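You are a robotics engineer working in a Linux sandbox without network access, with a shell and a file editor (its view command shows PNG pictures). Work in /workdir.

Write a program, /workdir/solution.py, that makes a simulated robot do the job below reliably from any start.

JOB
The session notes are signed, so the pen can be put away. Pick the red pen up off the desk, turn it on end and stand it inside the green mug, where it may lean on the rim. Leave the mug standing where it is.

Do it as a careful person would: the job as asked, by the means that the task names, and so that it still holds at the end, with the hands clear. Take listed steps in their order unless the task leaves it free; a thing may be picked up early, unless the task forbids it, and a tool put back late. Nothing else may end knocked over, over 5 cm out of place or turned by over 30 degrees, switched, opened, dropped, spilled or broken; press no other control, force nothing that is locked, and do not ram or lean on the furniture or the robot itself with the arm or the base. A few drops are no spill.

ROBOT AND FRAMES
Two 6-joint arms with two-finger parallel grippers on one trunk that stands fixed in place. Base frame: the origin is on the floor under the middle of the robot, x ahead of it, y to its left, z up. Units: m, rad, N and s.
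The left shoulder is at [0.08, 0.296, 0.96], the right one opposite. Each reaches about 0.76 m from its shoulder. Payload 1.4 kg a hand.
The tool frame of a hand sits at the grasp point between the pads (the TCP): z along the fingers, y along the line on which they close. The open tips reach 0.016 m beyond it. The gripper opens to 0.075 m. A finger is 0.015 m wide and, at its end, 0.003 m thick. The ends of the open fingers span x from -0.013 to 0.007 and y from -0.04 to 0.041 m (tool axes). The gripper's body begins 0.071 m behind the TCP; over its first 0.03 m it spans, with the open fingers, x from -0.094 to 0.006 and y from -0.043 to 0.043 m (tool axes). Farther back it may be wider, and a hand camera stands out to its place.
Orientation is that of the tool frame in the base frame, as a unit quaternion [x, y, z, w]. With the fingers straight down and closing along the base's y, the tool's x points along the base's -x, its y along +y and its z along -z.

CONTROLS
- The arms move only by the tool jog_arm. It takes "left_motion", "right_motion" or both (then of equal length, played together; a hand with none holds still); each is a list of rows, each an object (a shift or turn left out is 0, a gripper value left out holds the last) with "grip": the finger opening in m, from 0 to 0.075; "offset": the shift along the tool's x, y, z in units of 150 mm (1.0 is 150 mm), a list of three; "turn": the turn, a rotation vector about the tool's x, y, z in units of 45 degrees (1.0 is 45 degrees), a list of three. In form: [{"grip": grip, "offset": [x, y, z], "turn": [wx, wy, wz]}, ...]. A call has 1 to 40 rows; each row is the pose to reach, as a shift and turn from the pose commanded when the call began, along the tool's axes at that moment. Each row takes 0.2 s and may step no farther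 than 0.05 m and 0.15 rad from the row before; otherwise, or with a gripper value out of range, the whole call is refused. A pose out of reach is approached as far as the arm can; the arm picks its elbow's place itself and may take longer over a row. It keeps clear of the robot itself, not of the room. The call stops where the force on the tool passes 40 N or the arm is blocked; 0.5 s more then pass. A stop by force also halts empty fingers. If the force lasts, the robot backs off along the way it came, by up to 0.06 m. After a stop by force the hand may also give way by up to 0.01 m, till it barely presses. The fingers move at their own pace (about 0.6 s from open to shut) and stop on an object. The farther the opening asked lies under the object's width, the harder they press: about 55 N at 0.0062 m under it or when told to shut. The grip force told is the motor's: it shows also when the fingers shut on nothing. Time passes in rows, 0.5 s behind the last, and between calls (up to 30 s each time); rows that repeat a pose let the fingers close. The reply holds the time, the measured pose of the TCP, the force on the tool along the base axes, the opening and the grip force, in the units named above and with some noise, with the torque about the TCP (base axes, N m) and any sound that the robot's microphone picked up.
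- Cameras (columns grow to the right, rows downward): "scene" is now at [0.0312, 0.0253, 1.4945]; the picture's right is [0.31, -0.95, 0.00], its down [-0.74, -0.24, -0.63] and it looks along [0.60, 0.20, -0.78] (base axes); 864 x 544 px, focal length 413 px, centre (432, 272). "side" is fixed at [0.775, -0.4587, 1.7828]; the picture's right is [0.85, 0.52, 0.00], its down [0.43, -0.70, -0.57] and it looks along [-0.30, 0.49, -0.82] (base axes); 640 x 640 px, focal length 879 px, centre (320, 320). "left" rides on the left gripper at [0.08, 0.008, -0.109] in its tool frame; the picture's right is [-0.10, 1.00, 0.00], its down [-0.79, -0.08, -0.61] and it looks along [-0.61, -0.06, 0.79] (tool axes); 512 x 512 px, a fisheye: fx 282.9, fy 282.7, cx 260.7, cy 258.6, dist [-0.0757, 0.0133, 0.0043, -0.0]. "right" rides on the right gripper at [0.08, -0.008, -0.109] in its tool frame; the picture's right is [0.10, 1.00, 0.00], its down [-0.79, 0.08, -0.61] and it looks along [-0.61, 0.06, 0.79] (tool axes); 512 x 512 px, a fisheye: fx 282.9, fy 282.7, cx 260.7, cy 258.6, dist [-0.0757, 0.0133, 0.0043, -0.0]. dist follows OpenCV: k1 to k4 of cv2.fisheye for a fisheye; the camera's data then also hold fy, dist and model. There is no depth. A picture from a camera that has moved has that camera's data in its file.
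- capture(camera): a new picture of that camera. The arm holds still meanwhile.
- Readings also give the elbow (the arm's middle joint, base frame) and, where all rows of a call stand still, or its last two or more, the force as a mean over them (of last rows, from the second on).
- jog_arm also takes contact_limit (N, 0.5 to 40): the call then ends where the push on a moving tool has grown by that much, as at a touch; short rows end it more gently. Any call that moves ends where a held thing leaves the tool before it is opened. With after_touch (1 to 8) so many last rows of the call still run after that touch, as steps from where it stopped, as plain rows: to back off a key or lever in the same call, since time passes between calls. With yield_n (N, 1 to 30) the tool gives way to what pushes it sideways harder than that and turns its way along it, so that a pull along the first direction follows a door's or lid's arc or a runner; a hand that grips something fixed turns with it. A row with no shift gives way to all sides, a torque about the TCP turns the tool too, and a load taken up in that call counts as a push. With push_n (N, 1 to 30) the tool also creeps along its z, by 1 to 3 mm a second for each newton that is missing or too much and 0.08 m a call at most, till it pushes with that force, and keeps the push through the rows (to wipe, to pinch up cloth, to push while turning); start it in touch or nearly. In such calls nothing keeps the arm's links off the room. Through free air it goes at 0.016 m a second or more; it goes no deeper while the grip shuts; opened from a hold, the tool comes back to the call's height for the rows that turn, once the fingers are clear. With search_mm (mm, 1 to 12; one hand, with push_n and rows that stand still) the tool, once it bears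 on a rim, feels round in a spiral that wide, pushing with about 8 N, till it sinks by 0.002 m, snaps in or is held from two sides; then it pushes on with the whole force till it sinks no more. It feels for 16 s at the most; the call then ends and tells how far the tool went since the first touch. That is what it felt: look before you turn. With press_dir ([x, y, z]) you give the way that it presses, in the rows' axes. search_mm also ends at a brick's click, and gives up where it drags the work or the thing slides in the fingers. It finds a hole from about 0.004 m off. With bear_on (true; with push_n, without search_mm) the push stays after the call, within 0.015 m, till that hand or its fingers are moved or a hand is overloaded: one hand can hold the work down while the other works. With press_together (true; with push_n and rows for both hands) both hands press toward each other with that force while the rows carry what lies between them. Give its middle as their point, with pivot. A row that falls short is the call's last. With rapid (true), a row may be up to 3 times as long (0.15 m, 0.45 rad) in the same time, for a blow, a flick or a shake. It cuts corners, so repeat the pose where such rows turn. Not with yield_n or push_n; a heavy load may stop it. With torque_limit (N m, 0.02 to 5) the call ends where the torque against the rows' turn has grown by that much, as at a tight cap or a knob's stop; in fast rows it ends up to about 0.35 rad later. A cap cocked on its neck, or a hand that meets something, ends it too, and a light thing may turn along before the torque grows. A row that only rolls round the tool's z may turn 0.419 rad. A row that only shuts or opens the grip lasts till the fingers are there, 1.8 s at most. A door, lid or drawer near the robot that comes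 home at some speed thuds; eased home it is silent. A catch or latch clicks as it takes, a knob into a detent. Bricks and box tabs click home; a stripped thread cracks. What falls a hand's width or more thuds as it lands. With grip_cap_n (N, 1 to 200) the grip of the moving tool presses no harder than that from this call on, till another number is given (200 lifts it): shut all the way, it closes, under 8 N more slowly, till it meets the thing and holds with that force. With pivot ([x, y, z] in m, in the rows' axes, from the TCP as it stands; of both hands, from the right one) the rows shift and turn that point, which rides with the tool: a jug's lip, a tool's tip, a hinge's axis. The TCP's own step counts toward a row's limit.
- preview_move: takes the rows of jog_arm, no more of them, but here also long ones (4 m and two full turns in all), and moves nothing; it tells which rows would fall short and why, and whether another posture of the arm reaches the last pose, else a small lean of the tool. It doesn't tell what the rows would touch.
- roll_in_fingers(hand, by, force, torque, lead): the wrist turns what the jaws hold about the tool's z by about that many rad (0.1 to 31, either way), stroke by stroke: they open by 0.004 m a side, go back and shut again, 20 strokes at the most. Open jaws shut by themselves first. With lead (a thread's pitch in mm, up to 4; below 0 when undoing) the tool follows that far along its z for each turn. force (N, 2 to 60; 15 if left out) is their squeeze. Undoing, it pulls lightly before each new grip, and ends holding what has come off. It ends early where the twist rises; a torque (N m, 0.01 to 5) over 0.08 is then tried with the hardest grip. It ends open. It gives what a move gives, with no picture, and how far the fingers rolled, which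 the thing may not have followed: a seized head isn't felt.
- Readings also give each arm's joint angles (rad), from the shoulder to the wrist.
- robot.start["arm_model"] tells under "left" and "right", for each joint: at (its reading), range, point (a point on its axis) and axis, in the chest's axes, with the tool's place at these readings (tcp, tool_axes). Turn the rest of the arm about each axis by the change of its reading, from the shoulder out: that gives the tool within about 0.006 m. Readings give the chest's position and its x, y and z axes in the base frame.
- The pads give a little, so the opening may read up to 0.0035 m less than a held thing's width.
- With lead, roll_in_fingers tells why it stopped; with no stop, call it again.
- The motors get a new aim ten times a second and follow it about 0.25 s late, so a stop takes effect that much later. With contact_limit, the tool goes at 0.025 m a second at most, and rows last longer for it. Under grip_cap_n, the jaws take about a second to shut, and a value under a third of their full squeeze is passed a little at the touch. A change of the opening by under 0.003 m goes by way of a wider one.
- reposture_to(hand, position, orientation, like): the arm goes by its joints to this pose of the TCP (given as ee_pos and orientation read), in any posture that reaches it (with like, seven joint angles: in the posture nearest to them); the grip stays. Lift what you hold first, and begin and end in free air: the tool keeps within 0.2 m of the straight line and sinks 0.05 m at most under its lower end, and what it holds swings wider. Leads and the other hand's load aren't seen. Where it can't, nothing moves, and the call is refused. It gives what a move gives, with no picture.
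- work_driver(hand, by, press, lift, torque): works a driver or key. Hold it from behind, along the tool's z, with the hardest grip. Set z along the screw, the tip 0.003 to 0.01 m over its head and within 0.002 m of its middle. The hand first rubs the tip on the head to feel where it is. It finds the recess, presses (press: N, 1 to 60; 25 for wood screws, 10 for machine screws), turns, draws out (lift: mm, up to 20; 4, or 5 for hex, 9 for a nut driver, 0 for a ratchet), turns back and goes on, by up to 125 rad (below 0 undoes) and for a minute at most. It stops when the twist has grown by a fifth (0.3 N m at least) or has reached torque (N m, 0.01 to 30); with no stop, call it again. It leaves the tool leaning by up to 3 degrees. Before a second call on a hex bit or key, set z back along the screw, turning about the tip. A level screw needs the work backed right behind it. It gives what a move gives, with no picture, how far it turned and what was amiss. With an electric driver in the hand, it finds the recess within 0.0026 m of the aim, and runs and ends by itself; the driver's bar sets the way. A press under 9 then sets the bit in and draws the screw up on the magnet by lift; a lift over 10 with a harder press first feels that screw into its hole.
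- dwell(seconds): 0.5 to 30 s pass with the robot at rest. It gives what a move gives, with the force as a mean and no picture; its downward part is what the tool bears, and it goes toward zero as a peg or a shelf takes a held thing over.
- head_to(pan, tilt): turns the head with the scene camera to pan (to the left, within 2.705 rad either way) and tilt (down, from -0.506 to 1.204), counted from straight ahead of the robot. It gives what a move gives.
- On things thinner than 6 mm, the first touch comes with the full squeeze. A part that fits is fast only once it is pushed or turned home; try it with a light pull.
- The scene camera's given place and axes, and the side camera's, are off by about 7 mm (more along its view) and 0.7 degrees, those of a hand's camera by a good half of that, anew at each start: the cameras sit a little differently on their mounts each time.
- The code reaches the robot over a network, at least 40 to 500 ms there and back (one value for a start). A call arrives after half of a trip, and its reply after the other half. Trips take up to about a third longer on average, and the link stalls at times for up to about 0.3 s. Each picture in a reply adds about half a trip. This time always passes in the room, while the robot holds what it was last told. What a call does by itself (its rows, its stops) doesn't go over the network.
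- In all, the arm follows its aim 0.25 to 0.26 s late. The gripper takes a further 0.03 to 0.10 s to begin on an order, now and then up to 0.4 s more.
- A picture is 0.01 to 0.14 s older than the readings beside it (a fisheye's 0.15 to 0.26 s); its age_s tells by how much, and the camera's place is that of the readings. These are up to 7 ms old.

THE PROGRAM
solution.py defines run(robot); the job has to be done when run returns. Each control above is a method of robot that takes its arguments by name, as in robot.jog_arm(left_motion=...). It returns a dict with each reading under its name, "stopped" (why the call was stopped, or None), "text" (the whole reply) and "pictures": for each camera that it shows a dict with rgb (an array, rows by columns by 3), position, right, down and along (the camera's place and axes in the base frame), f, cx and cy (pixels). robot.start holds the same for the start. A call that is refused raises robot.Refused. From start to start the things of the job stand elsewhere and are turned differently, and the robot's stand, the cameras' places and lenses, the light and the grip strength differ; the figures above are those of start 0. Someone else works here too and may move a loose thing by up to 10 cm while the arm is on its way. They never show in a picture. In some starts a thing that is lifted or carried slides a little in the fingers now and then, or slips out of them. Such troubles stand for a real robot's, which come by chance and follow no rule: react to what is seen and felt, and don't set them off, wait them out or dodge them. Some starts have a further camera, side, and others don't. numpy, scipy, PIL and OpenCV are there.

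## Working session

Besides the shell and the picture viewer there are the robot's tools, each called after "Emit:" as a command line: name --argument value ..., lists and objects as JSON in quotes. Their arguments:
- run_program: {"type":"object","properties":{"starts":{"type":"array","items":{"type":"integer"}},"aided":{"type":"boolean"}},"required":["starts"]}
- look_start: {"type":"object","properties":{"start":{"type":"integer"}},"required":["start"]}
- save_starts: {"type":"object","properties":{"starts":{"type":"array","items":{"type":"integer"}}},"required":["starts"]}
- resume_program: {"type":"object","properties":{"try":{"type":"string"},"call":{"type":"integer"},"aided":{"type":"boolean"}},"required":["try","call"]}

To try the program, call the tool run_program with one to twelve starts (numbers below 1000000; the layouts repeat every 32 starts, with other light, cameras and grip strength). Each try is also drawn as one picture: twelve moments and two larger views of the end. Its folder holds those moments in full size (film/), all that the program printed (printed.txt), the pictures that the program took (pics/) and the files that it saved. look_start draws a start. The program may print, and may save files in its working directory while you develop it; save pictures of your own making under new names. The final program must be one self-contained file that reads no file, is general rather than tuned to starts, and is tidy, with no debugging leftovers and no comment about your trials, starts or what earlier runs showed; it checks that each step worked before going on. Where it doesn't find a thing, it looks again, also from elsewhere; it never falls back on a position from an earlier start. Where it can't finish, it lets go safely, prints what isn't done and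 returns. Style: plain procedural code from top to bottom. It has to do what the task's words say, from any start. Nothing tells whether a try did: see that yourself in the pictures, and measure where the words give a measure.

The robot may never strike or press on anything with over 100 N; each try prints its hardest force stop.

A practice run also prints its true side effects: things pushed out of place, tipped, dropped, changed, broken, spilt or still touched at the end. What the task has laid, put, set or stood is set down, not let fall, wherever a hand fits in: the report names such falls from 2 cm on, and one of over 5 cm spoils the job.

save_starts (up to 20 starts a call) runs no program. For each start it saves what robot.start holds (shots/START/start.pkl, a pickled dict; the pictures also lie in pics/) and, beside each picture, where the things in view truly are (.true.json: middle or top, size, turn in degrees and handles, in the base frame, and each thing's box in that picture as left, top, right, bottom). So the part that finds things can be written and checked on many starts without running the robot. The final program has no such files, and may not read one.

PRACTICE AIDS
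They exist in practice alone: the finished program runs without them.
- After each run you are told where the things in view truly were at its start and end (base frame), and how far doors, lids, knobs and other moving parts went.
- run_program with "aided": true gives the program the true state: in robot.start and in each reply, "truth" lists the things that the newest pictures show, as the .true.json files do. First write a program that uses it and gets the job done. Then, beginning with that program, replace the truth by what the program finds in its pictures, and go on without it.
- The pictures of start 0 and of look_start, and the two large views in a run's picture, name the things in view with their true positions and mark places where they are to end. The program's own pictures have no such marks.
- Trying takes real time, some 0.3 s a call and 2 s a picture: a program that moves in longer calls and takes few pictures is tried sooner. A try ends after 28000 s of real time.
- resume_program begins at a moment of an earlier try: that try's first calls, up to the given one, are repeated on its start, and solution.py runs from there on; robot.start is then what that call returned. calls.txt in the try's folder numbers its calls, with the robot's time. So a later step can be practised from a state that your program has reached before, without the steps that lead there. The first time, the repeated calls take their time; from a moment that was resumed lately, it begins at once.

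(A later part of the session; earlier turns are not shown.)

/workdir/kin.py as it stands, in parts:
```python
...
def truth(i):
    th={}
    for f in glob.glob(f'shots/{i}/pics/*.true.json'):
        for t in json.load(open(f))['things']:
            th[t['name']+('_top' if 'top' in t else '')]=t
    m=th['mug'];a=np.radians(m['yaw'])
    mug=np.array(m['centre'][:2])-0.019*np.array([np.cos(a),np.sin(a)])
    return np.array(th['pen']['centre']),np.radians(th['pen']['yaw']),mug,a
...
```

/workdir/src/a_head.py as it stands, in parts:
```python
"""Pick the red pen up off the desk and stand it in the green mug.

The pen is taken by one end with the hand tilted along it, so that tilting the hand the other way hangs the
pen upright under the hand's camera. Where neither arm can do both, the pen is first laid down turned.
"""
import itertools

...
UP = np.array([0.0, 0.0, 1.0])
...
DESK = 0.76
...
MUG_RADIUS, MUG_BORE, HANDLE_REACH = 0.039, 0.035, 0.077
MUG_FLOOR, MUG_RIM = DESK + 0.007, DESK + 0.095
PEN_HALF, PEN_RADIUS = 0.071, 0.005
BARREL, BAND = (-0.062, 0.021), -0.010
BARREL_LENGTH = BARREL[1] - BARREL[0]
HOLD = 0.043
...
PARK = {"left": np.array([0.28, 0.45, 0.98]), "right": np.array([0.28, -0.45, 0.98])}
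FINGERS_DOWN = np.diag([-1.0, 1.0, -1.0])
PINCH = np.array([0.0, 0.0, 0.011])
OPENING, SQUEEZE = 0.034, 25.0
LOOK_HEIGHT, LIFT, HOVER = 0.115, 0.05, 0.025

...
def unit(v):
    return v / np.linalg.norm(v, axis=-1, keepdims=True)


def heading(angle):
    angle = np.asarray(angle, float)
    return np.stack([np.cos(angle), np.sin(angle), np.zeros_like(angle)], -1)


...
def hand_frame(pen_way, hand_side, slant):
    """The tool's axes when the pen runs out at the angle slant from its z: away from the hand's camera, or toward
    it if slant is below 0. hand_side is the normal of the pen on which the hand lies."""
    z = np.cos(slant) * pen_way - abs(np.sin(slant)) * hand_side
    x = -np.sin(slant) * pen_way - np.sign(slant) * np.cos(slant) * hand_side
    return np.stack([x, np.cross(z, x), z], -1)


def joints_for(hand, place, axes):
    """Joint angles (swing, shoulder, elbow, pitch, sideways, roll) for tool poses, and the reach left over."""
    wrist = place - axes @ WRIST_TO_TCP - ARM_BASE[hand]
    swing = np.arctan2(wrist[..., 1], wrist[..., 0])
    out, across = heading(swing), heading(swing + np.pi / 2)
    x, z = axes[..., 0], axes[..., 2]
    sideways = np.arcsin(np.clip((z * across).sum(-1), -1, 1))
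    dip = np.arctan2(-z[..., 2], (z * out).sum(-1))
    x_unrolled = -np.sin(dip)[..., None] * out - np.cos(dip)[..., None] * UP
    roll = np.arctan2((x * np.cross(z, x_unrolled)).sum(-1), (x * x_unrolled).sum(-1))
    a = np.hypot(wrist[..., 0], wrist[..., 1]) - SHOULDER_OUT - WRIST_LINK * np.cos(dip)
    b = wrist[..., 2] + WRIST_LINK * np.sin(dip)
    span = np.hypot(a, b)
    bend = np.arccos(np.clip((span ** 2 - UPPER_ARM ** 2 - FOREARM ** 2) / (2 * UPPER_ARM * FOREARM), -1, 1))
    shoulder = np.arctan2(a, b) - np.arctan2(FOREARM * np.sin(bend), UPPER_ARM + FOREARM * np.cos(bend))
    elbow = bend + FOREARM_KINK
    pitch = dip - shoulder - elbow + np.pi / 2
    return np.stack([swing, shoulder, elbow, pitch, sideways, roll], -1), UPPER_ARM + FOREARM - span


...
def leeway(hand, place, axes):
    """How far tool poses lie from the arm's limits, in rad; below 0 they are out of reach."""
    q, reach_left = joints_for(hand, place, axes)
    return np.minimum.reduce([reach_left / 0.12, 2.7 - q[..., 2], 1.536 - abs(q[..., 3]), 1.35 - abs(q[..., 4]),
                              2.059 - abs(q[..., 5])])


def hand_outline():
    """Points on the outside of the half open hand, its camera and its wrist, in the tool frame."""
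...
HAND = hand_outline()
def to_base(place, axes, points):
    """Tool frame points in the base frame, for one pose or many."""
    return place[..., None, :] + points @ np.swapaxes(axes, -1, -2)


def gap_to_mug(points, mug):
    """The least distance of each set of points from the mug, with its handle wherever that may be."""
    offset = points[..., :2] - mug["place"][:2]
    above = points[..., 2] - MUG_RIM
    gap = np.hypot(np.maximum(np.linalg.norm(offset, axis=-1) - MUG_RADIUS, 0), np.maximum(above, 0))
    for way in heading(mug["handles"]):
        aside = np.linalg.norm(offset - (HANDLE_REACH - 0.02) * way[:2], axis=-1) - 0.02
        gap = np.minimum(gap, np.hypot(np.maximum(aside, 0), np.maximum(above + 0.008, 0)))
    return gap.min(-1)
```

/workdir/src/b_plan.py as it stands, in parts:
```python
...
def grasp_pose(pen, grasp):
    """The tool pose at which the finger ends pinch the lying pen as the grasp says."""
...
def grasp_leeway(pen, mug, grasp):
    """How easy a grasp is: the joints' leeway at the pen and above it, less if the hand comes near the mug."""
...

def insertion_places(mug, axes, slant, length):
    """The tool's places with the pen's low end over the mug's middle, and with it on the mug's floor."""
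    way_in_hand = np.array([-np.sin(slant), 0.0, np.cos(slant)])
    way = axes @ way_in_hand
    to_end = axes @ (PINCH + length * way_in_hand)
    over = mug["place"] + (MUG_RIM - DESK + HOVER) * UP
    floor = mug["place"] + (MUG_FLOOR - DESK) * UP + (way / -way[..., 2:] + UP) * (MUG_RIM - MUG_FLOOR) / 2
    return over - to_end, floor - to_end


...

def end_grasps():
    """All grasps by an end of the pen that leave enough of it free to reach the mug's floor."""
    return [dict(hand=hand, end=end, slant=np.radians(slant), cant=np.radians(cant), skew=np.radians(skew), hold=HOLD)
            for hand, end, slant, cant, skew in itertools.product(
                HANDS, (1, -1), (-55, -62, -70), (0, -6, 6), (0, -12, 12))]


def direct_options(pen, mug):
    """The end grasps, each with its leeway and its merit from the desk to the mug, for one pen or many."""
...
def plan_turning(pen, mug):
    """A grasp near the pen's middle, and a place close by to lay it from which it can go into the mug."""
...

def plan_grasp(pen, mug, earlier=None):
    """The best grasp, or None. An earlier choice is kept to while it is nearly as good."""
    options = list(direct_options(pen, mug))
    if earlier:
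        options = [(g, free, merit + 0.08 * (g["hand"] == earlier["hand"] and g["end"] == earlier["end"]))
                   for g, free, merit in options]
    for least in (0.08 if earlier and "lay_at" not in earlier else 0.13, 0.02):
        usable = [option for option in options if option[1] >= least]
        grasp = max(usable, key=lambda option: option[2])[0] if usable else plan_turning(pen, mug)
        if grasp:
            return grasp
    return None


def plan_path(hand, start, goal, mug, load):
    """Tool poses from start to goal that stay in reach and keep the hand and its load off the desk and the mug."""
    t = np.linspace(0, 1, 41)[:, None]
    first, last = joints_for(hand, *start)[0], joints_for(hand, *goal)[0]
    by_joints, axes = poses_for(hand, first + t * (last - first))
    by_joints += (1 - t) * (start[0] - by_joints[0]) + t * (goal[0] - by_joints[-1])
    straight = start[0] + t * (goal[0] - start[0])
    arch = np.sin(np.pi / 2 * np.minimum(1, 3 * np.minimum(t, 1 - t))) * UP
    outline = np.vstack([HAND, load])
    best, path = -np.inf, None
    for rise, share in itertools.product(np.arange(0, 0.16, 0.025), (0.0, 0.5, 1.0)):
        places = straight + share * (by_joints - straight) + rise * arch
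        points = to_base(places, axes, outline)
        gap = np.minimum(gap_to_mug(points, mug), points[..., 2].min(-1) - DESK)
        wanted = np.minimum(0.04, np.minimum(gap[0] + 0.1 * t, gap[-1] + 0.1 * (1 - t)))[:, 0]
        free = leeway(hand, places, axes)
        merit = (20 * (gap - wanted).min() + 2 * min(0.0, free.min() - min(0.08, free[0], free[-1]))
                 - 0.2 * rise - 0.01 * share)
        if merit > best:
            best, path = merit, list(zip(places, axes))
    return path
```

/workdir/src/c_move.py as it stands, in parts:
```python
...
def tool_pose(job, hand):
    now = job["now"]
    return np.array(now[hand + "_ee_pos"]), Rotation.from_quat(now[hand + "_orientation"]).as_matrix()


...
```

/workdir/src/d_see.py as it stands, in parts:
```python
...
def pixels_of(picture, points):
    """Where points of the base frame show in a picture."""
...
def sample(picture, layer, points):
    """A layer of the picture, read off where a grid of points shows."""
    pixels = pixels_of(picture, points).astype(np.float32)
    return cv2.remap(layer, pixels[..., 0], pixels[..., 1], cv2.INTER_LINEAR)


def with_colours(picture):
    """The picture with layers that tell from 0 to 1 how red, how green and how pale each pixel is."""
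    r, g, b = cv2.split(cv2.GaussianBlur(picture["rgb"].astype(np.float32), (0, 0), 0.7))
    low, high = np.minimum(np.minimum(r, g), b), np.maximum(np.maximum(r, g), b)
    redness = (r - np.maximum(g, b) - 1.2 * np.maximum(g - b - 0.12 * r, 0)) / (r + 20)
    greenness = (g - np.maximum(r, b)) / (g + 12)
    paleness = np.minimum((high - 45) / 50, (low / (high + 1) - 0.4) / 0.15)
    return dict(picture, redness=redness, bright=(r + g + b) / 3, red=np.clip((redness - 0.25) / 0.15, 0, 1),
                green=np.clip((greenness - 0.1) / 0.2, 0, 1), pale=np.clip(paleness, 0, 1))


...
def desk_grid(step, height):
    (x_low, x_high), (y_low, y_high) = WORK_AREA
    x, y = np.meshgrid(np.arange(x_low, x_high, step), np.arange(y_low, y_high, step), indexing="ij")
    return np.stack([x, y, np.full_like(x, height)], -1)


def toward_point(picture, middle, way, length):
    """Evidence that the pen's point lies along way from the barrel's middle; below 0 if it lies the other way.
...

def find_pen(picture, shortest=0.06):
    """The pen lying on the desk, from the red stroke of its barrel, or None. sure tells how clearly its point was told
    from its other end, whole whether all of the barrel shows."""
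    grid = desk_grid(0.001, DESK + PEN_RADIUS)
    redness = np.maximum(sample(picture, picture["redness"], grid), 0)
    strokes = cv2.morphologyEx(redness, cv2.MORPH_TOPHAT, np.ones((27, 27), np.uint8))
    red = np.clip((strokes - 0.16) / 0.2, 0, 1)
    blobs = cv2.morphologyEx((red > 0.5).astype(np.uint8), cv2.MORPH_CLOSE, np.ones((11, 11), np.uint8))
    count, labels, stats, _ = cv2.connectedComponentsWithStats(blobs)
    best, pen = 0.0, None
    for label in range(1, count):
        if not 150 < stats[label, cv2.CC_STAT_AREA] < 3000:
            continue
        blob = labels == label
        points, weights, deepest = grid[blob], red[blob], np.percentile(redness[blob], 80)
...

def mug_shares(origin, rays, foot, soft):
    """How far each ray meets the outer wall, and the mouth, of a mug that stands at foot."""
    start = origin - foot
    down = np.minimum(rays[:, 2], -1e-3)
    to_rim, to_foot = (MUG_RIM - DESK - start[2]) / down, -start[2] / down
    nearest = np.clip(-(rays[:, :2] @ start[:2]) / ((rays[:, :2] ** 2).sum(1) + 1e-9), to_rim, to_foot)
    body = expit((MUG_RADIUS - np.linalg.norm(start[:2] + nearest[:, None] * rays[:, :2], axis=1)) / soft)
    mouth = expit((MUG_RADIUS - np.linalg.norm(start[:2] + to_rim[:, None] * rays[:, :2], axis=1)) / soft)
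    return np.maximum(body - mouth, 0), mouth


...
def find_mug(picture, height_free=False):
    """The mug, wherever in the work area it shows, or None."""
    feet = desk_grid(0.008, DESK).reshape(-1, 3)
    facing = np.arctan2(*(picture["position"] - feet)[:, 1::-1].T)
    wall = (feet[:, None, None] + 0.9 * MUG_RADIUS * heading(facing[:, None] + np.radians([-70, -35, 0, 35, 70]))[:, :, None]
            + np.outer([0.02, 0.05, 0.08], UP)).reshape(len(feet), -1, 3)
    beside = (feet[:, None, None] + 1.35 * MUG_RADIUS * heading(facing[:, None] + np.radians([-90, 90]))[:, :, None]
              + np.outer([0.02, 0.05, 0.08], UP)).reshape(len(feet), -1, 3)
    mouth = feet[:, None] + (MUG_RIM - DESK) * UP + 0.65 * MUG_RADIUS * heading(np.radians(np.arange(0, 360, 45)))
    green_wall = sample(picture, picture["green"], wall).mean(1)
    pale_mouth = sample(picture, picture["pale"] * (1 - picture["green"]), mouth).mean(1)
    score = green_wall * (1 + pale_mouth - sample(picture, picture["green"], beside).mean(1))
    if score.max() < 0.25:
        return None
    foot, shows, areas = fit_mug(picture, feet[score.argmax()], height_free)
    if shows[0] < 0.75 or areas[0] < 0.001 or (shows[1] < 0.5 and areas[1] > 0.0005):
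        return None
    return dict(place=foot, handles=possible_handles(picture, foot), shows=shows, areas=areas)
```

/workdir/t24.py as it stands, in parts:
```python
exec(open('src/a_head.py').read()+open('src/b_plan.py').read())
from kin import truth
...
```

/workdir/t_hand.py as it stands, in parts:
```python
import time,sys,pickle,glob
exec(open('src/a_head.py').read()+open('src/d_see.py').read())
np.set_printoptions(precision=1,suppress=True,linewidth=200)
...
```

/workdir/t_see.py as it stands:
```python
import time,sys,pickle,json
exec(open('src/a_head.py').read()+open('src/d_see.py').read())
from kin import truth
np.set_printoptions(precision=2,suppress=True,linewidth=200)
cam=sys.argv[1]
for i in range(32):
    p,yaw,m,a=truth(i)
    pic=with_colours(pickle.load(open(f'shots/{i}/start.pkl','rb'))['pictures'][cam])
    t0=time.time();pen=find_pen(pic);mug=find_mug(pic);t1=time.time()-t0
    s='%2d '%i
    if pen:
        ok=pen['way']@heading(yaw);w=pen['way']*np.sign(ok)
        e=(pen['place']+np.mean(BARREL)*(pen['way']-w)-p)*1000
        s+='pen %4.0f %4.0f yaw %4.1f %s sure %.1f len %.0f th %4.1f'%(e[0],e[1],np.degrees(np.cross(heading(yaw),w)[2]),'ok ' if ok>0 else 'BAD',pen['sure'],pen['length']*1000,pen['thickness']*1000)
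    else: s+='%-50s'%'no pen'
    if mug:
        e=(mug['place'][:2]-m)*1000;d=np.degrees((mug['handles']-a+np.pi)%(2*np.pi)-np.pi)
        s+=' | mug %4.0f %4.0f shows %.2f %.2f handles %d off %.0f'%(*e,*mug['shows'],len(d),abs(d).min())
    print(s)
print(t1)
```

```bash
cd /workdir && python - <<'EOF'
s=open('src/a_head.py').read()
s=s.replace('''"""Pick the red pen up off the desk and stand it in the green mug.

The pen is taken by one end with the hand tilted along it, so that tilting the hand the other way hangs the
pen upright under the hand's camera. Where neither arm can do both, the pen is first laid down turned.
"""''','''"""Pick the red pen up off the desk and stand it in the green mug.

The pen is taken by one end, running out on the side of the hand's camera, so that tilting the hand hangs it upright
with both the pen and the mug in that camera's view. Where neither arm can do that from the way the pen lies, the
pen is first laid down turned. A round that goes wrong ends with the hands clear and a fresh look at the desk.
"""''')
s=s.replace("MUG_FLOOR, MUG_RIM = DESK + 0.007, DESK + 0.095","MUG_HEIGHT, MUG_DEPTH = 0.095, 0.088")
s=s.replace('above = points[..., 2] - MUG_RIM','above = points[..., 2] - mug["place"][2] - MUG_HEIGHT')
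s=s.replace("OPENING, SQUEEZE = 0.034, 25.0\nLOOK_HEIGHT, LIFT, HOVER = 0.115, 0.05, 0.025","OPENING, SQUEEZE = 0.034, 30.0\nLOOK_HEIGHT, LIFT, HOVER, STAND_BACK = 0.115, 0.04, 0.025, 0.08")
s=s.replace('''FINGERS_DOWN =''','''OVERVIEWS = (("left", (0.50, 0.14, 1.02)), ("right", (0.50, -0.14, 1.02)), ("left", (0.56, 0.28, 1.0)),
             ("right", (0.56, -0.28, 1.0)))
FINGERS_DOWN =''')
s=s.replace('''def joints_for(''','''def along_pen(slant, distances):
    """Points of the tool frame that lie so far from the pinch along a pen held at the angle slant."""
    return PINCH + np.multiply.outer(distances, [-np.sin(slant), 0.0, np.cos(slant)])


def joints_for(''')
open('src/a_head.py','w').write(s)

s=open('src/b_plan.py').read()
old=s[s.index('def insertion_places('):s.index('def end_grasps(')]
new='''def insertion_place(mug, axes, slant, length, depth):
    """The tool's place with the pen's low end so far under the mug's rim. That end passes through the middle of the
    mouth; a pen that leans ends as far from the wall at the rim as it does on the floor."""
    way = axes @ (along_pen(slant, 1.0) - PINCH)
    aside = (way / -way[..., 2:] + UP) * np.clip(0.8 * depth, 0, MUG_DEPTH / 2)
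    return mug["place"] + (MUG_HEIGHT - depth) * UP + aside - axes @ along_pen(slant, length)


def viewing_place(mug, axes, slant, length):
    """The tool's place short of the mug, from which its camera sees the whole rim."""
    return insertion_place(mug, axes, slant, length, -HOVER) - STAND_BACK * unit(axes[..., 2] * [1, 1, 0])


def best_insertion(hand, mug, slant, length):
    """The hand's orientation for standing the pen in the mug, as upright as the arm allows, its leeway and merit."""
    leans = [(0.0, 0.0)] + list(itertools.product(np.radians([8, 14, 20]), np.radians(np.arange(0, 360, 30))))
    lean, toward = np.repeat(np.array(leans), 72, axis=0).T
    way = np.sin(lean)[:, None] * heading(toward) - np.cos(lean)[:, None] * UP
    side = heading(np.tile(np.radians(np.arange(0, 360, 5)), len(leans)))
    axes = hand_frame(way, unit(side - (side * way).sum(-1, keepdims=True) * way), slant)
    over, down = (insertion_place(mug, axes, slant, length, depth) for depth in (-HOVER, MUG_DEPTH))
    body = to_base(down, axes, HAND[HAND[:, 2] < -0.04])
    gap = np.minimum(gap_to_mug(body, mug), body[..., 2].min(-1) - DESK)
    free = np.minimum.reduce([leeway(hand, viewing_place(mug, axes, slant, length), axes), leeway(hand, over, axes),
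                              leeway(hand, down, axes), (gap - 0.012) * 12])
    merit = np.minimum(free, 0.2) - 0.9 * lean ** 2 + 0.02 * free
    best = merit.argmax()
    return axes[best], free[best], merit[best]


'''
s=s.replace(old,new)
s=s.replace('(-55, -62, -70), (0, -6, 6), (0, -12, 12)','(-58, -64, -70), (0, -6, 6), (0, -12, 12)')
old=s[s.index('def plan_grasp('):s.index('def plan_path(')]
new='''def plan_grasp(pen, mug):
    """The best grasp, or None. One that only serves to turn the pen holds where to lay it, as lay_at."""
    options = list(direct_options(pen, mug))
    for least in (0.12, 0.02):
        usable = [option for option in options if option[1] >= least]
        grasp = max(usable, key=lambda option: option[2])[0] if usable else plan_turning(pen, mug)
        if grasp:
            return grasp
    return None


'''
s=s.replace(old,new)
open('src/b_plan.py','w').write(s)

s=open('src/d_see.py').read()
s=s.replace("(MUG_RIM - DESK - start[2])","(MUG_HEIGHT - start[2])").replace("(MUG_RIM - DESK) * UP","MUG_HEIGHT * UP")
s=s.replace("red = np.clip((strokes - 0.16) / 0.2, 0, 1)","red = np.clip(np.maximum((strokes - 0.16) / 0.2, (redness - 0.42) / 0.12), 0, 1)")
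open('src/d_see.py','w').write(s)
EOF
cat > t_plan.py <<'EOF'
import time,sys
exec(open('src/a_head.py').read()+open('src/b_plan.py').read())
from kin import truth
np.set_printoptions(precision=2,suppress=True,linewidth=200)
for i in map(int,sys.argv[1:]):
    p,yaw,m,a=truth(i)
    pen=dict(place=p,way=heading(yaw));mug=dict(place=np.array([*m,DESK]),handles=a+np.radians([-20,0,20]))
    g=plan_grasp(pen,mug)
    s='%2d '%i
    for _ in range(3):
        if g is None: break
        h=g['hand'];P,Rg=grasp_pose(pen,g)
        s+='%s e%2d sl %3.0f ca %3.0f sk %3.0f h %.2f free %.2f look %.2f '%(h[0],g['end'],np.degrees(g['slant']),np.degrees(g['cant']),np.degrees(g['skew']),g['hold'],grasp_leeway(pen,mug,g),leeway(h,P+LOOK_HEIGHT*UP,Rg))
        if 'lay_at' not in g: break
        s+='RELAY %s %.0f -> '%((g['lay_at']['place']-pen['place'])[:2],np.degrees(np.arccos(np.clip(g['lay_at']['way']@pen['way'],-1,1))))
        pen=g['lay_at'];g=plan_grasp(pen,mug)
    if g is None: print(s,'NONE',p,yaw,m,a);continue
    L=PEN_HALF+HOLD
    R,free,mer=best_insertion(h,mug,g['slant'],L)
    w=along_pen(g['slant'],1.)-PINCH
    load=along_pen(g['slant'],np.linspace(-.03,.125,8))
    path=plan_path(h,(P+LIFT*UP,Rg),(viewing_place(mug,R,g['slant'],L),R),mug,load)
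    pl=np.array([a for a,b in path]);ax=np.array([b for a,b in path])
    pts=to_base(pl,ax,np.vstack([hand_outline(),load]))
    print(s,'| lean %2.0f free %.2f'%(np.degrees(np.arccos(-(R@w)[2])),free),'path free %.2f gap %.3f low %.3f xmin %.2f'%(leeway(h,pl,ax).min(),gap_to_mug(pts,mug).min(),pts[...,2].min()-DESK,to_base(pl,ax,load)[...,0].min()))
for h,p in OVERVIEWS: print(h,leeway(h,np.array(p),FINGERS_DOWN))
EOF
timeout 550 python t_plan.py $(seq 0 31);  python t_hand.py runs/005_start1/c0[15]*.pkl
```

```text
 0 l e-1 sl -58 ca   0 sk   0 h 0.04 free 0.19 look 0.19  | lean  0 free 0.37 path free 0.19 gap 0.035 low 0.034 xmin 0.52
 1 r e-1 sl -70 ca   6 sk   0 h 0.04 free 0.15 look 0.35  | lean  0 free 0.29 path free 0.35 gap 0.026 low 0.034 xmin 0.48
 2 l e 1 sl -70 ca   0 sk   0 h 0.04 free 0.37 look 0.36  | lean  0 free 0.28 path free 0.37 gap 0.043 low 0.036 xmin 0.43
 3 l e 1 sl -64 ca   0 sk   0 h 0.04 free 0.30 look 0.30  | lean  0 free 0.34 path free 0.30 gap 0.043 low 0.035 xmin 0.45
 4 r e 1 sl -58 ca   0 sk   0 h 0.04 free 0.34 look 0.18  | lean  0 free 0.40 path free 0.40 gap 0.043 low 0.034 xmin 0.35
 5 l e 1 sl  77 ca   0 sk   0 h 0.00 free 0.63 look 0.48 RELAY [0. 0.] 45 -> l e 1 sl -70 ca   0 sk   0 h 0.04 free 0.34 look 0.34  | lean  8 free 0.29 path free 0.34 gap 0.042 low 0.036 xmin 0.45
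 6 l e 1 sl -58 ca   0 sk -12 h 0.04 free 0.18 look 0.18  | lean  0 free 0.40 path free 0.18 gap 0.043 low 0.034 xmin 0.42
 7 l e 1 sl  77 ca   0 sk   0 h 0.00 free 0.30 look 0.16 RELAY [0. 0.] 30 -> l e 1 sl -64 ca   0 sk   0 h 0.04 free 0.39 look 0.39  | lean  8 free 0.26 path free 0.39 gap 0.022 low 0.035 xmin 0.49
 8 l e 1 sl  77 ca   0 sk   0 h 0.00 free 0.37 look 0.23 RELAY [0. 0.] 60 -> l e 1 sl -58 ca   0 sk   0 h 0.04 free 0.40 look 0.40  | lean  0 free 0.37 path free 0.40 gap 0.043 low 0.034 xmin 0.46
 9 l e-1 sl -64 ca   0 sk   0 h 0.04 free 0.49 look 0.49  | lean  8 free 0.27 path free 0.49 gap 0.023 low 0.035 xmin 0.41
10 l e 1 sl -58 ca   0 sk   0 h 0.04 free 0.51 look 0.51  | lean  0 free 0.40 path free 0.51 gap 0.043 low 0.034 xmin 0.36
11 l e-1 sl -70 ca  -6 sk   0 h 0.04 free 0.38 look 0.27  | lean  8 free 0.29 path free 0.40 gap 0.042 low 0.034 xmin 0.42
12 l e 1 sl -70 ca   0 sk  12 h 0.04 free 0.33 look 0.35  | lean  0 free 0.29 path free 0.35 gap 0.025 low 0.036 xmin 0.46
13 l e-1 sl -64 ca   0 sk   0 h 0.04 free 0.44 look 0.44  | lean 20 free 0.16 path free 0.44 gap 0.040 low 0.035 xmin 0.47
14 l e-1 sl -70 ca   0 sk   0 h 0.04 free 0.24 look 0.08  | lean  0 free 0.29 path free 0.27 gap 0.043 low 0.036 xmin 0.46
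15 l e-1 sl -58 ca   0 sk   0 h 0.04 free 0.45 look 0.34  | lean  0 free 0.40 path free 0.47 gap 0.043 low 0.034 xmin 0.43
16 l e-1 sl  77 ca   0 sk   0 h 0.00 free 0.45 look 0.46 RELAY [0. 0.] 60 -> l e-1 sl -58 ca   0 sk   0 h 0.04 free 0.49 look 0.49  | lean  0 free 0.40 path free 0.49 gap 0.043 low 0.034 xmin 0.42
17 r e 1 sl -58 ca   0 sk -12 h 0.04 free 0.14 look 0.14  | lean  0 free 0.38 path free 0.14 gap 0.041 low 0.034 xmin 0.43
18 l e 1 sl  77 ca   0 sk   0 h 0.04 free 0.24 look 0.18 RELAY [-0.02  0.02] 45 -> l e 1 sl -70 ca   0 sk   0 h 0.04 free 0.23 look 0.28  | lean  0 free 0.29 path free 0.22 gap 0.023 low 0.036 xmin 0.49
19 r e 1 sl -70 ca   6 sk -12 h 0.04 free 0.24 look 0.13  | lean  0 free 0.21 path free 0.19 gap 0.024 low 0.034 xmin 0.42
20 l e 1 sl -70 ca   0 sk  12 h 0.04 free 0.28 look 0.28  | lean  8 free 0.29 path free 0.28 gap 0.042 low 0.036 xmin 0.40
21 l e 1 sl -70 ca   0 sk   0 h 0.04 free 0.31 look 0.31  | lean  0 free 0.29 path free 0.31 gap 0.022 low 0.036 xmin 0.41
22 r e 1 sl  77 ca   0 sk   0 h 0.00 free 0.59 look 0.57 RELAY [0. 0.] 30 -> r e 1 sl -58 ca   0 sk   0 h 0.04 free 0.39 look 0.39  | lean  0 free 0.40 path free 0.39 gap 0.043 low 0.034 xmin 0.42
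23 l e 1 sl  77 ca   0 sk   0 h 0.00 free 0.38 look 0.24 RELAY [0. 0.] 30 -> l e 1 sl -64 ca   0 sk   0 h 0.04 free 0.47 look 0.42  | lean 14 free 0.18 path free 0.47 gap 0.022 low 0.035 xmin 0.49
24 l e 1 sl  51 ca  12 sk -30 h 0.00 free 0.17 look 0.08 RELAY [-0.05  0.05] 15 -> l e 1 sl -58 ca   0 sk   0 h 0.04 free 0.21 look 0.15  | lean  0 free 0.20 path free 0.23 gap 0.033 low 0.034 xmin 0.51
25 l e 1 sl  77 ca   6 sk   0 h 0.00 free 0.28 look 0.14 RELAY [0. 0.] 30 -> r e 1 sl -58 ca   0 sk   0 h 0.04 free 0.31 look 0.31  | lean  0 free 0.40 path free 0.31 gap 0.041 low 0.034 xmin 0.36
26 r e 1 sl  65 ca   0 sk   0 h 0.04 free 0.54 look 0.40 RELAY [-0.02 -0.02] 60 -> r e 1 sl -58 ca   0 sk   0 h 0.04 free 0.29 look 0.29  | lean  0 free 0.40 path free 0.29 gap 0.022 low 0.034 xmin 0.47
27 r e 1 sl -58 ca   0 sk   0 h 0.04 free 0.25 look 0.37  | lean  0 free 0.40 path free 0.37 gap 0.035 low 0.034 xmin 0.37
28 l e 1 sl -64 ca   0 sk  12 h 0.04 free 0.25 look 0.25  | lean 14 free 0.34 path free 0.25 gap 0.041 low 0.035 xmin 0.46
29 l e-1 sl -64 ca   0 sk  12 h 0.04 free 0.27 look 0.18  | lean 14 free 0.21 path free 0.27 gap 0.034 low 0.035 xmin 0.48
30 l e 1 sl  65 ca   0 sk   0 h 0.00 free 0.39 look 0.37 RELAY [0. 0.] 45 -> l e 1 sl -64 ca   0 sk   0 h 0.04 free 0.35 look 0.35  | lean  0 free 0.32 path free 0.35 gap 0.033 low 0.035 xmin 0.49
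31 l e 1 sl  51 ca   0 sk   0 h 0.00 free 0.33 look 0.23 RELAY [-0.05  0.05] 60 -> l e 1 sl -70 ca   0 sk   0 h 0.04 free 0.24 look 0.22  | lean  0 free 0.29 path free 0.24 gap 0.028 low 0.036 xmin 0.47
left -0.4854670071241046
right -0.4854670071241046
left -0.6528617438562867
right -0.6528617438562867
005_start1/c01_scene_survey                 pen along  -22 across   22 yaw  4.2 dot  1 sure 1.3 len 76 th  9.7 | mug [17.8 16.8  0. ] shows [95.4 99.2] area [52.1 39.3] h2
005_start1/c05_right_touch                  no pen | mug [-13.8 -18.7   0. ] shows [96.1  0. ] area [13.4  0. ] h1
```

```bash
cd /workdir && cat > t_dbg.py <<'EOF'
import time,sys,pickle,glob
exec(open('src/a_head.py').read()+open('src/d_see.py').read())
ims=[]
for f in sys.argv[1:]:
    d=pickle.load(open(f,'rb'));pic=with_colours(d['pic'])
    grid=desk_grid(0.001,DESK+PEN_RADIUS)
    redness = np.maximum(sample(pic, pic["redness"], grid), 0)
    strokes = cv2.morphologyEx(redness, cv2.MORPH_TOPHAT, np.ones((27, 27), np.uint8))
    red = np.clip(np.maximum((strokes - 0.16) / 0.2, (redness - 0.42) / 0.12), 0, 1)
    rgb=sample(pic,pic['rgb'],grid)[...,::-1]
    ims.append(np.hstack([rgb,cv2.cvtColor((np.clip(redness*1.4,0,1)*255).astype(np.uint8),8),cv2.cvtColor((red*255).astype(np.uint8),8)][k][::-1,::-1][100:,250:750] for k in range(3)) if 0 else np.hstack([x[::-1,::-1][100:,250:750] for x in (rgb,cv2.cvtColor((np.clip(redness*1.4,0,1)*255).astype(np.uint8),8),cv2.cvtColor((red*255).astype(np.uint8),8))]))
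cv2.imwrite('pics/a.png',np.vstack(ims))
for tilt in (20,30,40):
  for p in ((0.58,0.1,1.0),(0.5,0.3,1.0),(0.55,0.1,1.0)):
    print(tilt,p,leeway('left',np.array(p),Rotation.from_euler('zy',[-90,-tilt],degrees=True).as_matrix()@FINGERS_DOWN))
EOF
python t_dbg.py runs/005_start1/c0[145]*.pkl
```

```text
20 (0.58, 0.1, 1.0) -0.2797296330366498
20 (0.5, 0.3, 1.0) 0.4838844105362279
20 (0.55, 0.1, 1.0) -0.091716031823653
30 (0.58, 0.1, 1.0) 0.033104338342348126
30 (0.5, 0.3, 1.0) 0.5945824626940575
30 (0.55, 0.1, 1.0) 0.2161865131595539
40 (0.58, 0.1, 1.0) 0.34803743414201876
40 (0.5, 0.3, 1.0) 0.5890477867120445
40 (0.55, 0.1, 1.0) 0.527719759353928
```

View /workdir/pics/a.png

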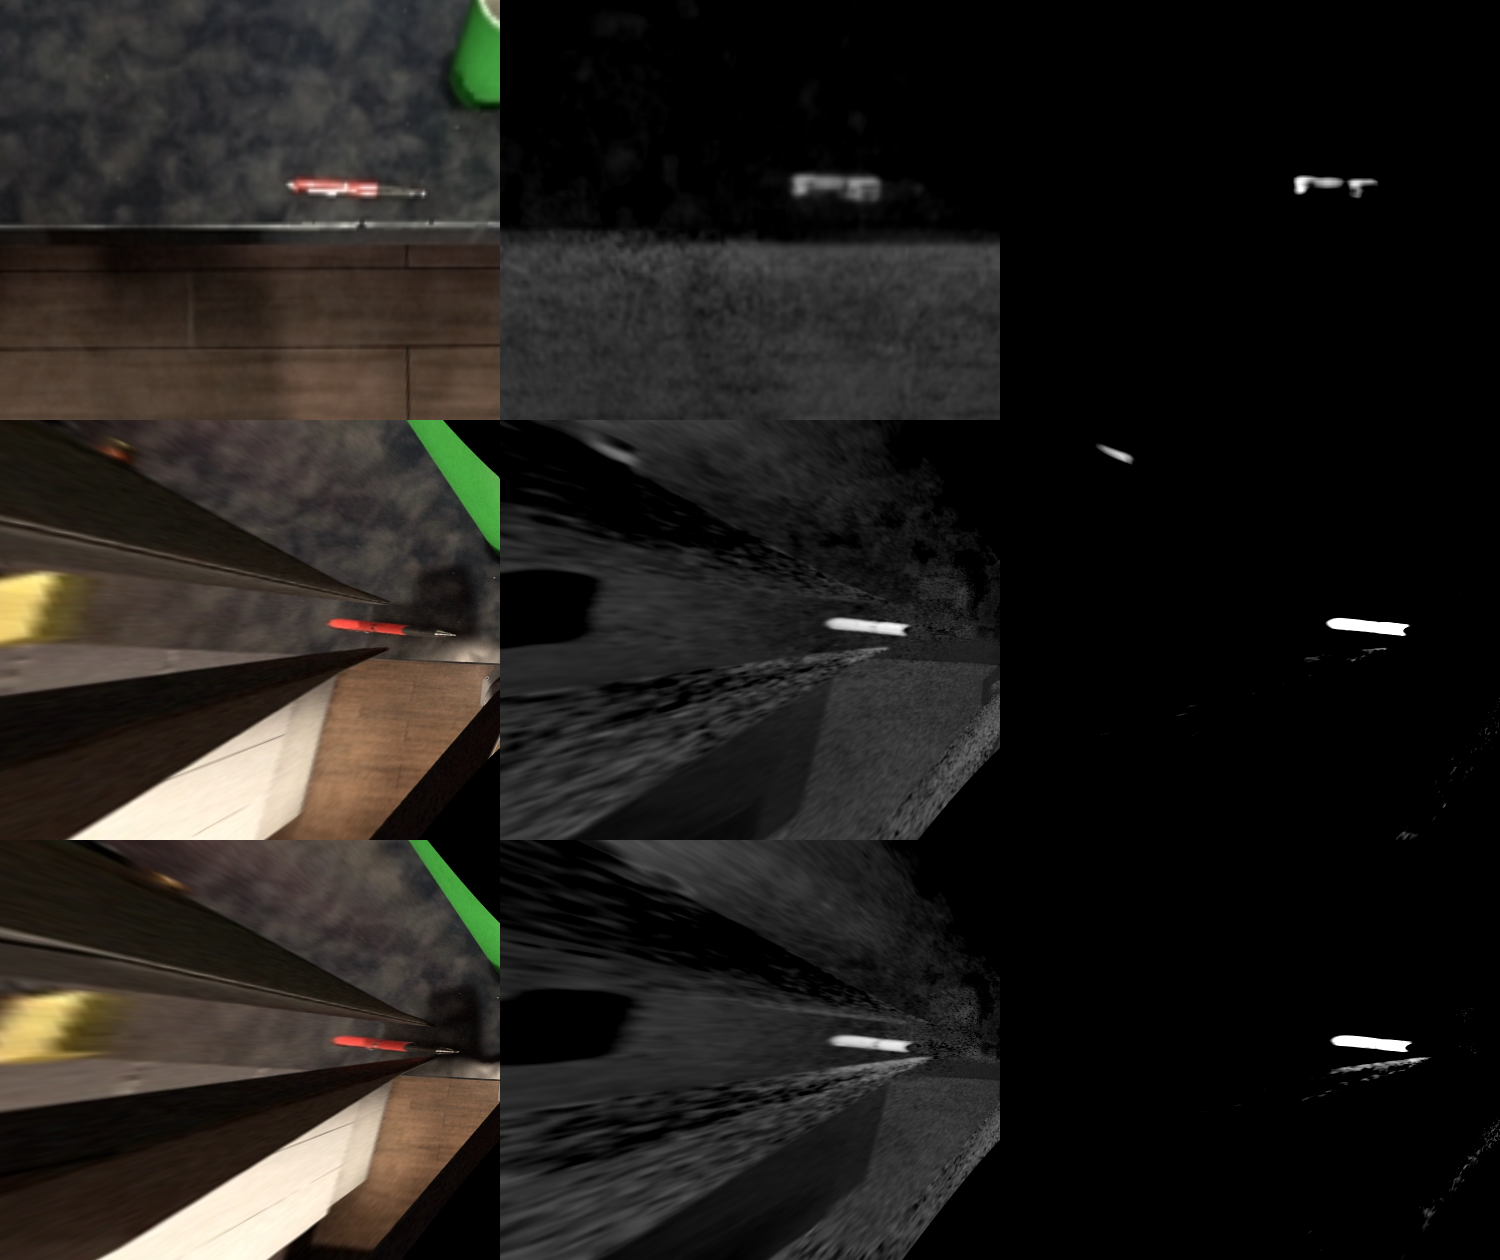

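```bash
cd /workdir && python - <<'EOF'
s=open('src/d_see.py').read()
s=s.replace("np.maximum(g - b - 0.12 * r, 0)) / (r + 20)","np.maximum(g - b - 0.12 * r, 0)) / (np.minimum(r, 160) + 40)")
old=s[s.index('def find_pen('):s.index('def mug_shares(')]
new='''def red_strokes(picture):
    """The narrow red patches on the desk, each as its points and their redness, cut out at several levels."""
    grid = desk_grid(0.001, DESK + PEN_RADIUS)
    redness = np.maximum(sample(picture, picture["redness"], grid), 0)
    narrow = cv2.morphologyEx(redness, cv2.MORPH_TOPHAT, np.ones((27, 27), np.uint8))
    for mask in (narrow > 0.2, narrow > 0.3, redness > 0.42):
        mask = cv2.morphologyEx(mask.astype(np.uint8), cv2.MORPH_OPEN, np.ones((2, 2), np.uint8))
        mask = cv2.morphologyEx(mask, cv2.MORPH_CLOSE, np.ones((11, 11), np.uint8))
        count, labels, stats, _ = cv2.connectedComponentsWithStats(mask)
        for label in range(1, count):
            if 150 < stats[label, cv2.CC_STAT_AREA] < 3000:
                yield grid[labels == label], redness[labels == label]


def find_pen(picture, shortest=0.06):
    """The pen lying on the desk, from its red barrel, or None. sure tells how clearly its point was told from its
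    other end, whole whether all of the barrel shows."""
    best, pen = 0.0, None
    for points, redness in red_strokes(picture):
        centre, deepest = points.mean(0), np.percentile(redness, 80)
        spread, ways = np.linalg.eigh(np.cov(points[:, :2].T))
        way = np.array([*ways[:, 1], 0.0])
        first, last = np.percentile((points - centre) @ way, [1, 99])
        sight = unit(centre - picture["position"])
        length = (last - first) / 0.98 - PEN_RADIUS * abs(sight @ way / sight[2])
        thickness = np.sqrt(12 * spread[0]) * abs(sight[2]) / np.hypot(sight[2], sight @ np.cross(UP, way))
        merit = deepest * np.exp(-((length - BARREL_LENGTH) / 0.04) ** 2 - ((thickness - 0.012) / 0.02) ** 2)
        if deepest > 0.38 and shortest < length < 0.11 and 0.005 < thickness < 0.022 and merit > best:
            middle = centre + (first + last) / 2 * way
            evidence = toward_point(picture, middle, way, length)
            way = way if evidence >= 0 else -way
            best, pen = merit, dict(place=middle - np.mean(BARREL) * way, way=way, sure=abs(evidence),
                                    whole=length > 0.07, length=length, thickness=thickness)
    return pen


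'''
s=s.replace(old,new)
s+='''def barrel_in_hand(picture, pose, slant):
    """How far from the pinch the barrel of the held pen is seen to begin and to end, or None."""
    along = np.arange(-0.05, 0.16, 0.001)
    grid = along_pen(slant, along)[:, None] + np.outer(np.arange(-0.018, 0.0185, 0.001), [0, 1, 0])
    redness = np.maximum(sample(picture, picture["redness"], to_base(*pose, grid)), 0)
    narrow = cv2.morphologyEx(redness, cv2.MORPH_TOPHAT, np.ones((1, 19), np.uint8))
    red = cv2.blur(narrow, (5, 1))[:, 8:-8].max(1) > 0.2
    runs = cv2.morphologyEx(red[None].astype(np.uint8), cv2.MORPH_CLOSE, np.ones((1, 7), np.uint8))
    count, _, stats, _ = cv2.connectedComponentsWithStats(runs)
    if count < 2:
        return None
    first, _, length, _, _ = stats[1 + stats[1:, cv2.CC_STAT_WIDTH].argmax()]
    return (along[first], along[first + length - 1]) if length > 30 else None


def red_in_mouth(picture, mug):
    """Whether some of the pen's barrel shows in the mug's mouth."""
    x, y = np.meshgrid(*[np.arange(-MUG_BORE, MUG_BORE, 0.001)] * 2)
    mouth = mug["place"] + np.stack([x, y, np.full_like(x, MUG_HEIGHT)], -1)
    redness = sample(picture, picture["redness"], mouth)[np.hypot(x, y) < MUG_BORE - 0.002]
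    return (redness > max(0.25, np.median(redness) + 0.15)).sum() > 30


'''
open('src/d_see.py','w').write(s)
s=open('src/a_head.py').read()
old=s[s.index('OVERVIEWS'):s.index('FINGERS_DOWN =')]
s=s.replace(old,'')
open('src/a_head.py','w').write(s)
EOF
sed -i '/OVERVIEWS/d' t_plan.py
timeout 500 python t_hand.py runs/006_start0/c*{survey,look,mid,low,touch,end}.pkl runs/006_start1/c*{survey,look,mid,low,touch,end}.pkl runs/005_start1/c*{survey,look,mid,low,touch,end}.pkl | cut -c1-112; timeout 250 python t_see.py scene | cut -c1-56
cat > t_in.py <<'EOF'
import time,sys,pickle,glob
exec(open('src/a_head.py').read()+open('src/c_move.py').read()+open('src/d_see.py').read())
np.set_printoptions(precision=3,suppress=True,linewidth=200)
for f in sys.argv[1:]:
    d=pickle.load(open(f,'rb'));pic=with_colours(d['pic']);g=d['grasp']
    if d['cam']=='scene':
        m=find_mug(pic);print(f,m and red_in_mouth(pic,m));continue
    print(f,np.array(barrel_in_hand(pic,tool_pose(dict(now=d['state']),d['cam']),g['slant'])))
EOF
python t_in.py runs/006_start0/c*{lift,pre,over,in,end,survey}.pkl runs/00[56]_start1/c*{end,survey}.pkl
```

```text
006_start0/c01_scene_survey                 pen along   -3 across    1 yaw -2.9 dot  1 sure 1.0 len 76 th  9.4 |
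006_start0/c10_scene_survey                 pen along   -2 across   -1 yaw  0.0 dot  1 sure 1.8 len 77 th 11.7 |
006_start0/c02_left_look                    pen along   -3 across   -5 yaw  1.2 dot  1 sure 3.3 len 84 th 10.4 |
006_start0/c11_left_look                    pen along   -1 across   -5 yaw  1.5 dot  1 sure 3.8 len 84 th 10.3 |
006_start0/c03_left_mid                     pen along   -3 across   -3 yaw  1.1 dot  1 sure 3.9 len 85 th 10.3 |
006_start0/c12_left_mid                     pen along   -3 across   -4 yaw  1.3 dot  1 sure 4.3 len 84 th  9.4 |
006_start0/c04_left_low                     pen along   -5 across   -2 yaw  1.2 dot  1 sure 4.6 len 86 th 10.6 |
006_start0/c13_left_low                     pen along   -4 across   -3 yaw  1.2 dot  1 sure 5.3 len 85 th  9.9 |
006_start0/c05_left_touch                   pen along   -5 across   -1 yaw  1.1 dot  1 sure 5.4 len 86 th 10.7 |
006_start0/c14_left_touch                   pen along   -5 across   -2 yaw  1.0 dot  1 sure 5.5 len 86 th 10.6 |
006_start0/c24_scene_end                    no pen | mug [ 0.6 -4.2  0. ] shows [95.  96.2] area [49.  37.3] h2
006_start1/c01_scene_survey                 pen along  -81 across   18 yaw -3.6 dot -1 sure 0.3 len 39 th  7.4 |
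006_start1/c07_scene_survey                 pen along  -23 across   18 yaw -1.4 dot  1 sure 0.6 len 79 th 10.6 |
006_start1/c02_right_look                   pen along    9 across   -9 yaw -2.8 dot  1 sure 1.8 len 76 th 11.9 |
006_start1/c08_right_look                   pen along   14 across   -9 yaw -2.8 dot  1 sure 1.4 len 75 th 12.0 |
006_start1/c03_right_mid                    pen along   13 across   -5 yaw -2.7 dot  1 sure 1.1 len 71 th 11.5 |
006_start1/c09_right_mid                    pen along   15 across   -4 yaw -3.0 dot  1 sure 1.4 len 71 th 11.5 |
006_start1/c04_right_low                    no pen | mug [-14.5 -17.3  -0. ] shows [96.6  0. ] area [12.8  0. ] 
006_start1/c10_right_low                    pen along   18 across   -2 yaw -2.9 dot  1 sure 0.3 len 68 th 10.8 |
006_start1/c05_right_touch                  no pen | mug [-14.9 -18.7  -0. ] shows [95.9  0. ] area [11.8  0. ] 
006_start1/c11_right_touch                  pen along   21 across    0 yaw -3.3 dot  1 sure 0.8 len 62 th 10.0 |
006_start1/c21_scene_end                    no pen | mug [17.6 16.6  0. ] shows [95.4 96.9] area [52.1 39.4] h2
005_start1/c01_scene_survey                 pen along  -81 across   18 yaw -3.6 dot -1 sure 0.3 len 39 th  7.4 |
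005_start1/c02_right_look                   pen along   10 across  -10 yaw -2.7 dot  1 sure 1.4 len 75 th 12.1 |
005_start1/c03_right_mid                    pen along   11 across   -4 yaw -2.7 dot  1 sure 1.3 len 72 th 11.7 |
005_start1/c04_right_low                    pen along   12 across   -1 yaw -2.2 dot  1 sure 0.9 len 69 th 11.5 |
005_start1/c05_right_touch                  pen along   15 across    1 yaw -3.6 dot  1 sure 1.4 len 64 th 12.9 |
005_start1/c15_scene_end                    no pen | mug [17.9 16.6  0. ] shows [95.6 96.2] area [52.1 39.3] h2
 0 pen    0   -2 yaw -6.3 ok  sure 1.1 len 75 th  9.3 | 
 1 no pen                                             | 
 2 pen    2   -3 yaw -3.1 ok  sure 1.1 len 78 th 10.6 | 
 3 pen   -8   -6 yaw -2.7 ok  sure 0.7 len 82 th 11.5 | 
 4 pen    4  -10 yaw -2.3 ok  sure 2.0 len 78 th  9.0 | 
 5 pen   -4    1 yaw  0.0 ok  sure 0.4 len 83 th 15.0
 6 pen    8   11 yaw -2.9 ok  sure 1.9 len 76 th 12.5 | 
 7 pen   10    2 yaw -0.3 ok  sure 0.3 len 80 th 13.1 | 
 8 pen    4    3 yaw -0.3 BAD sure 0.0 len 82 th 13.9
 9 pen    4  -11 yaw -0.1 ok  sure 0.5 len 81 th 13.9
10 pen    7    1 yaw -1.1 ok  sure 0.8 len 78 th 11.9 | 
11 pen   -4   -8 yaw -0.7 ok  sure 1.7 len 80 th 10.6 | 
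12 pen    2    5 yaw -0.2 ok  sure 1.2 len 78 th 10.6
13 pen   -4   12 yaw -3.4 ok  sure 0.4 len 75 th 12.4
14 pen    6    2 yaw -1.0 ok  sure 2.1 len 78 th 11.4 | 
15 pen    4   -7 yaw  0.5 ok  sure 1.6 len 80 th 11.2 | 
16 pen    4   -4 yaw  0.5 ok  sure 0.5 len 79 th 13.0 | 
17 pen    3   18 yaw  1.0 ok  sure 0.2 len 82 th 13.0 | 
18 pen   12   -9 yaw  0.6 ok  sure 0.6 len 82 th 13.2
19 pen    8   -6 yaw  0.3 ok  sure 2.0 len 76 th 10.3 | 
20 pen   14   -4 yaw -0.2 ok  sure 0.7 len 83 th 14.9
21 pen    1    6 yaw -3.0 ok  sure 0.7 len 76 th 12.4 | 
22 pen   12    0 yaw -1.2 ok  sure 2.8 len 82 th 11.3 | 
23 pen   11   13 yaw  0.9 ok  sure 1.2 len 78 th 11.4
24 pen   -2    1 yaw -0.1 ok  sure 0.3 len 80 th 13.4 | 
25 pen    8    3 yaw -0.2 ok  sure 0.8 len 75 th 11.7 | 
26 pen   -2    2 yaw  0.0 ok  sure 0.3 len 80 th 14.3
27 pen    5   -4 yaw -1.4 ok  sure 2.2 len 81 th 11.7 | 
28 pen    9    4 yaw -0.0 ok  sure 1.5 len 82 th 13.5
29 pen   20  -10 yaw -2.9 ok  sure 0.1 len 76 th 12.9
30 pen   19    3 yaw -1.6 ok  sure 0.7 len 81 th 13.4 | 
31 pen    3    9 yaw -0.5 ok  sure 1.0 len 83 th 12.4 | 
0.09706687927246094
runs/006_start0/c06_left_lift.pkl [0.024 0.109]
runs/006_start0/c15_left_lift.pkl [0.026 0.11 ]
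runs/006_start0/c07_left_pre.pkl [0.027 0.06 ]
runs/006_start0/c16_left_pre.pkl [0.026 0.109]
runs/006_start0/c08_left_over.pkl None
runs/006_start0/c09_scene_over.pkl False
runs/006_start0/c17_left_over.pkl [0.027 0.109]
runs/006_start0/c18_scene_over.pkl True
runs/006_start0/c19_left_in.pkl [0.027 0.103]
runs/006_start0/c24_scene_end.pkl False
runs/006_start0/c01_scene_survey.pkl False
runs/006_start0/c10_scene_survey.pkl False
runs/005_start1/c15_scene_end.pkl False
runs/006_start1/c21_scene_end.pkl False
runs/005_start1/c01_scene_survey.pkl False
runs/006_start1/c01_scene_survey.pkl False
runs/006_start1/c07_scene_survey.pkl False
```

```bash
cd /workdir && cat > t_dbg2.py <<'EOF'
import time,sys,pickle,glob
exec(open('src/a_head.py').read()+open('src/d_see.py').read())
np.set_printoptions(precision=2,suppress=True,linewidth=250)
ims=[]
for f in ['runs/006_start0/c24_scene_end.pkl','runs/005_start1/c15_scene_end.pkl','runs/006_start1/c21_scene_end.pkl','runs/006_start1/c01_scene_survey.pkl']:
    d=pickle.load(open(f,'rb'));pic=with_colours(d['pic'])
    if 'end' in f: c=find_mug(pic)['place']+0.08*UP
    else: c=np.array(d['truth']['pen']['centre'])+[0.02,0.02,0]
    u,v=pixels_of(pic,c).astype(int);sl=np.s_[v-40:v+40,u-40:u+40]
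    a=cv2.resize(pic['rgb'][sl][...,::-1],(440,440),interpolation=0);b=cv2.cvtColor(cv2.resize((np.clip(pic['redness'][sl]*2,0,1)*255).astype(np.uint8),(440,440),interpolation=0),8)
    ims.append(np.vstack([a,b]))
print(pic['rgb'][v-6:v+7,u-12]);print(pic['redness'][v-6:v+7,u-12])
cv2.imwrite('pics/a.png',np.hstack(ims))
EOF
python t_dbg2.py
```

```text
[[ 69  67  65]
 [ 71  69  67]
 [ 74  71  67]
 [ 83  70  65]
 [111  69  62]
 [175 101  93]
 [234 151 143]
 [185 122 114]
 [255 225 220]
 [122 111 107]
 [ 57  52  47]
 [ 63  60  55]
 [ 71  68  65]]
[0.02 0.02 0.05 0.14 0.27 0.34 0.38 0.3  0.17 0.08 0.05 0.03 0.03]
```

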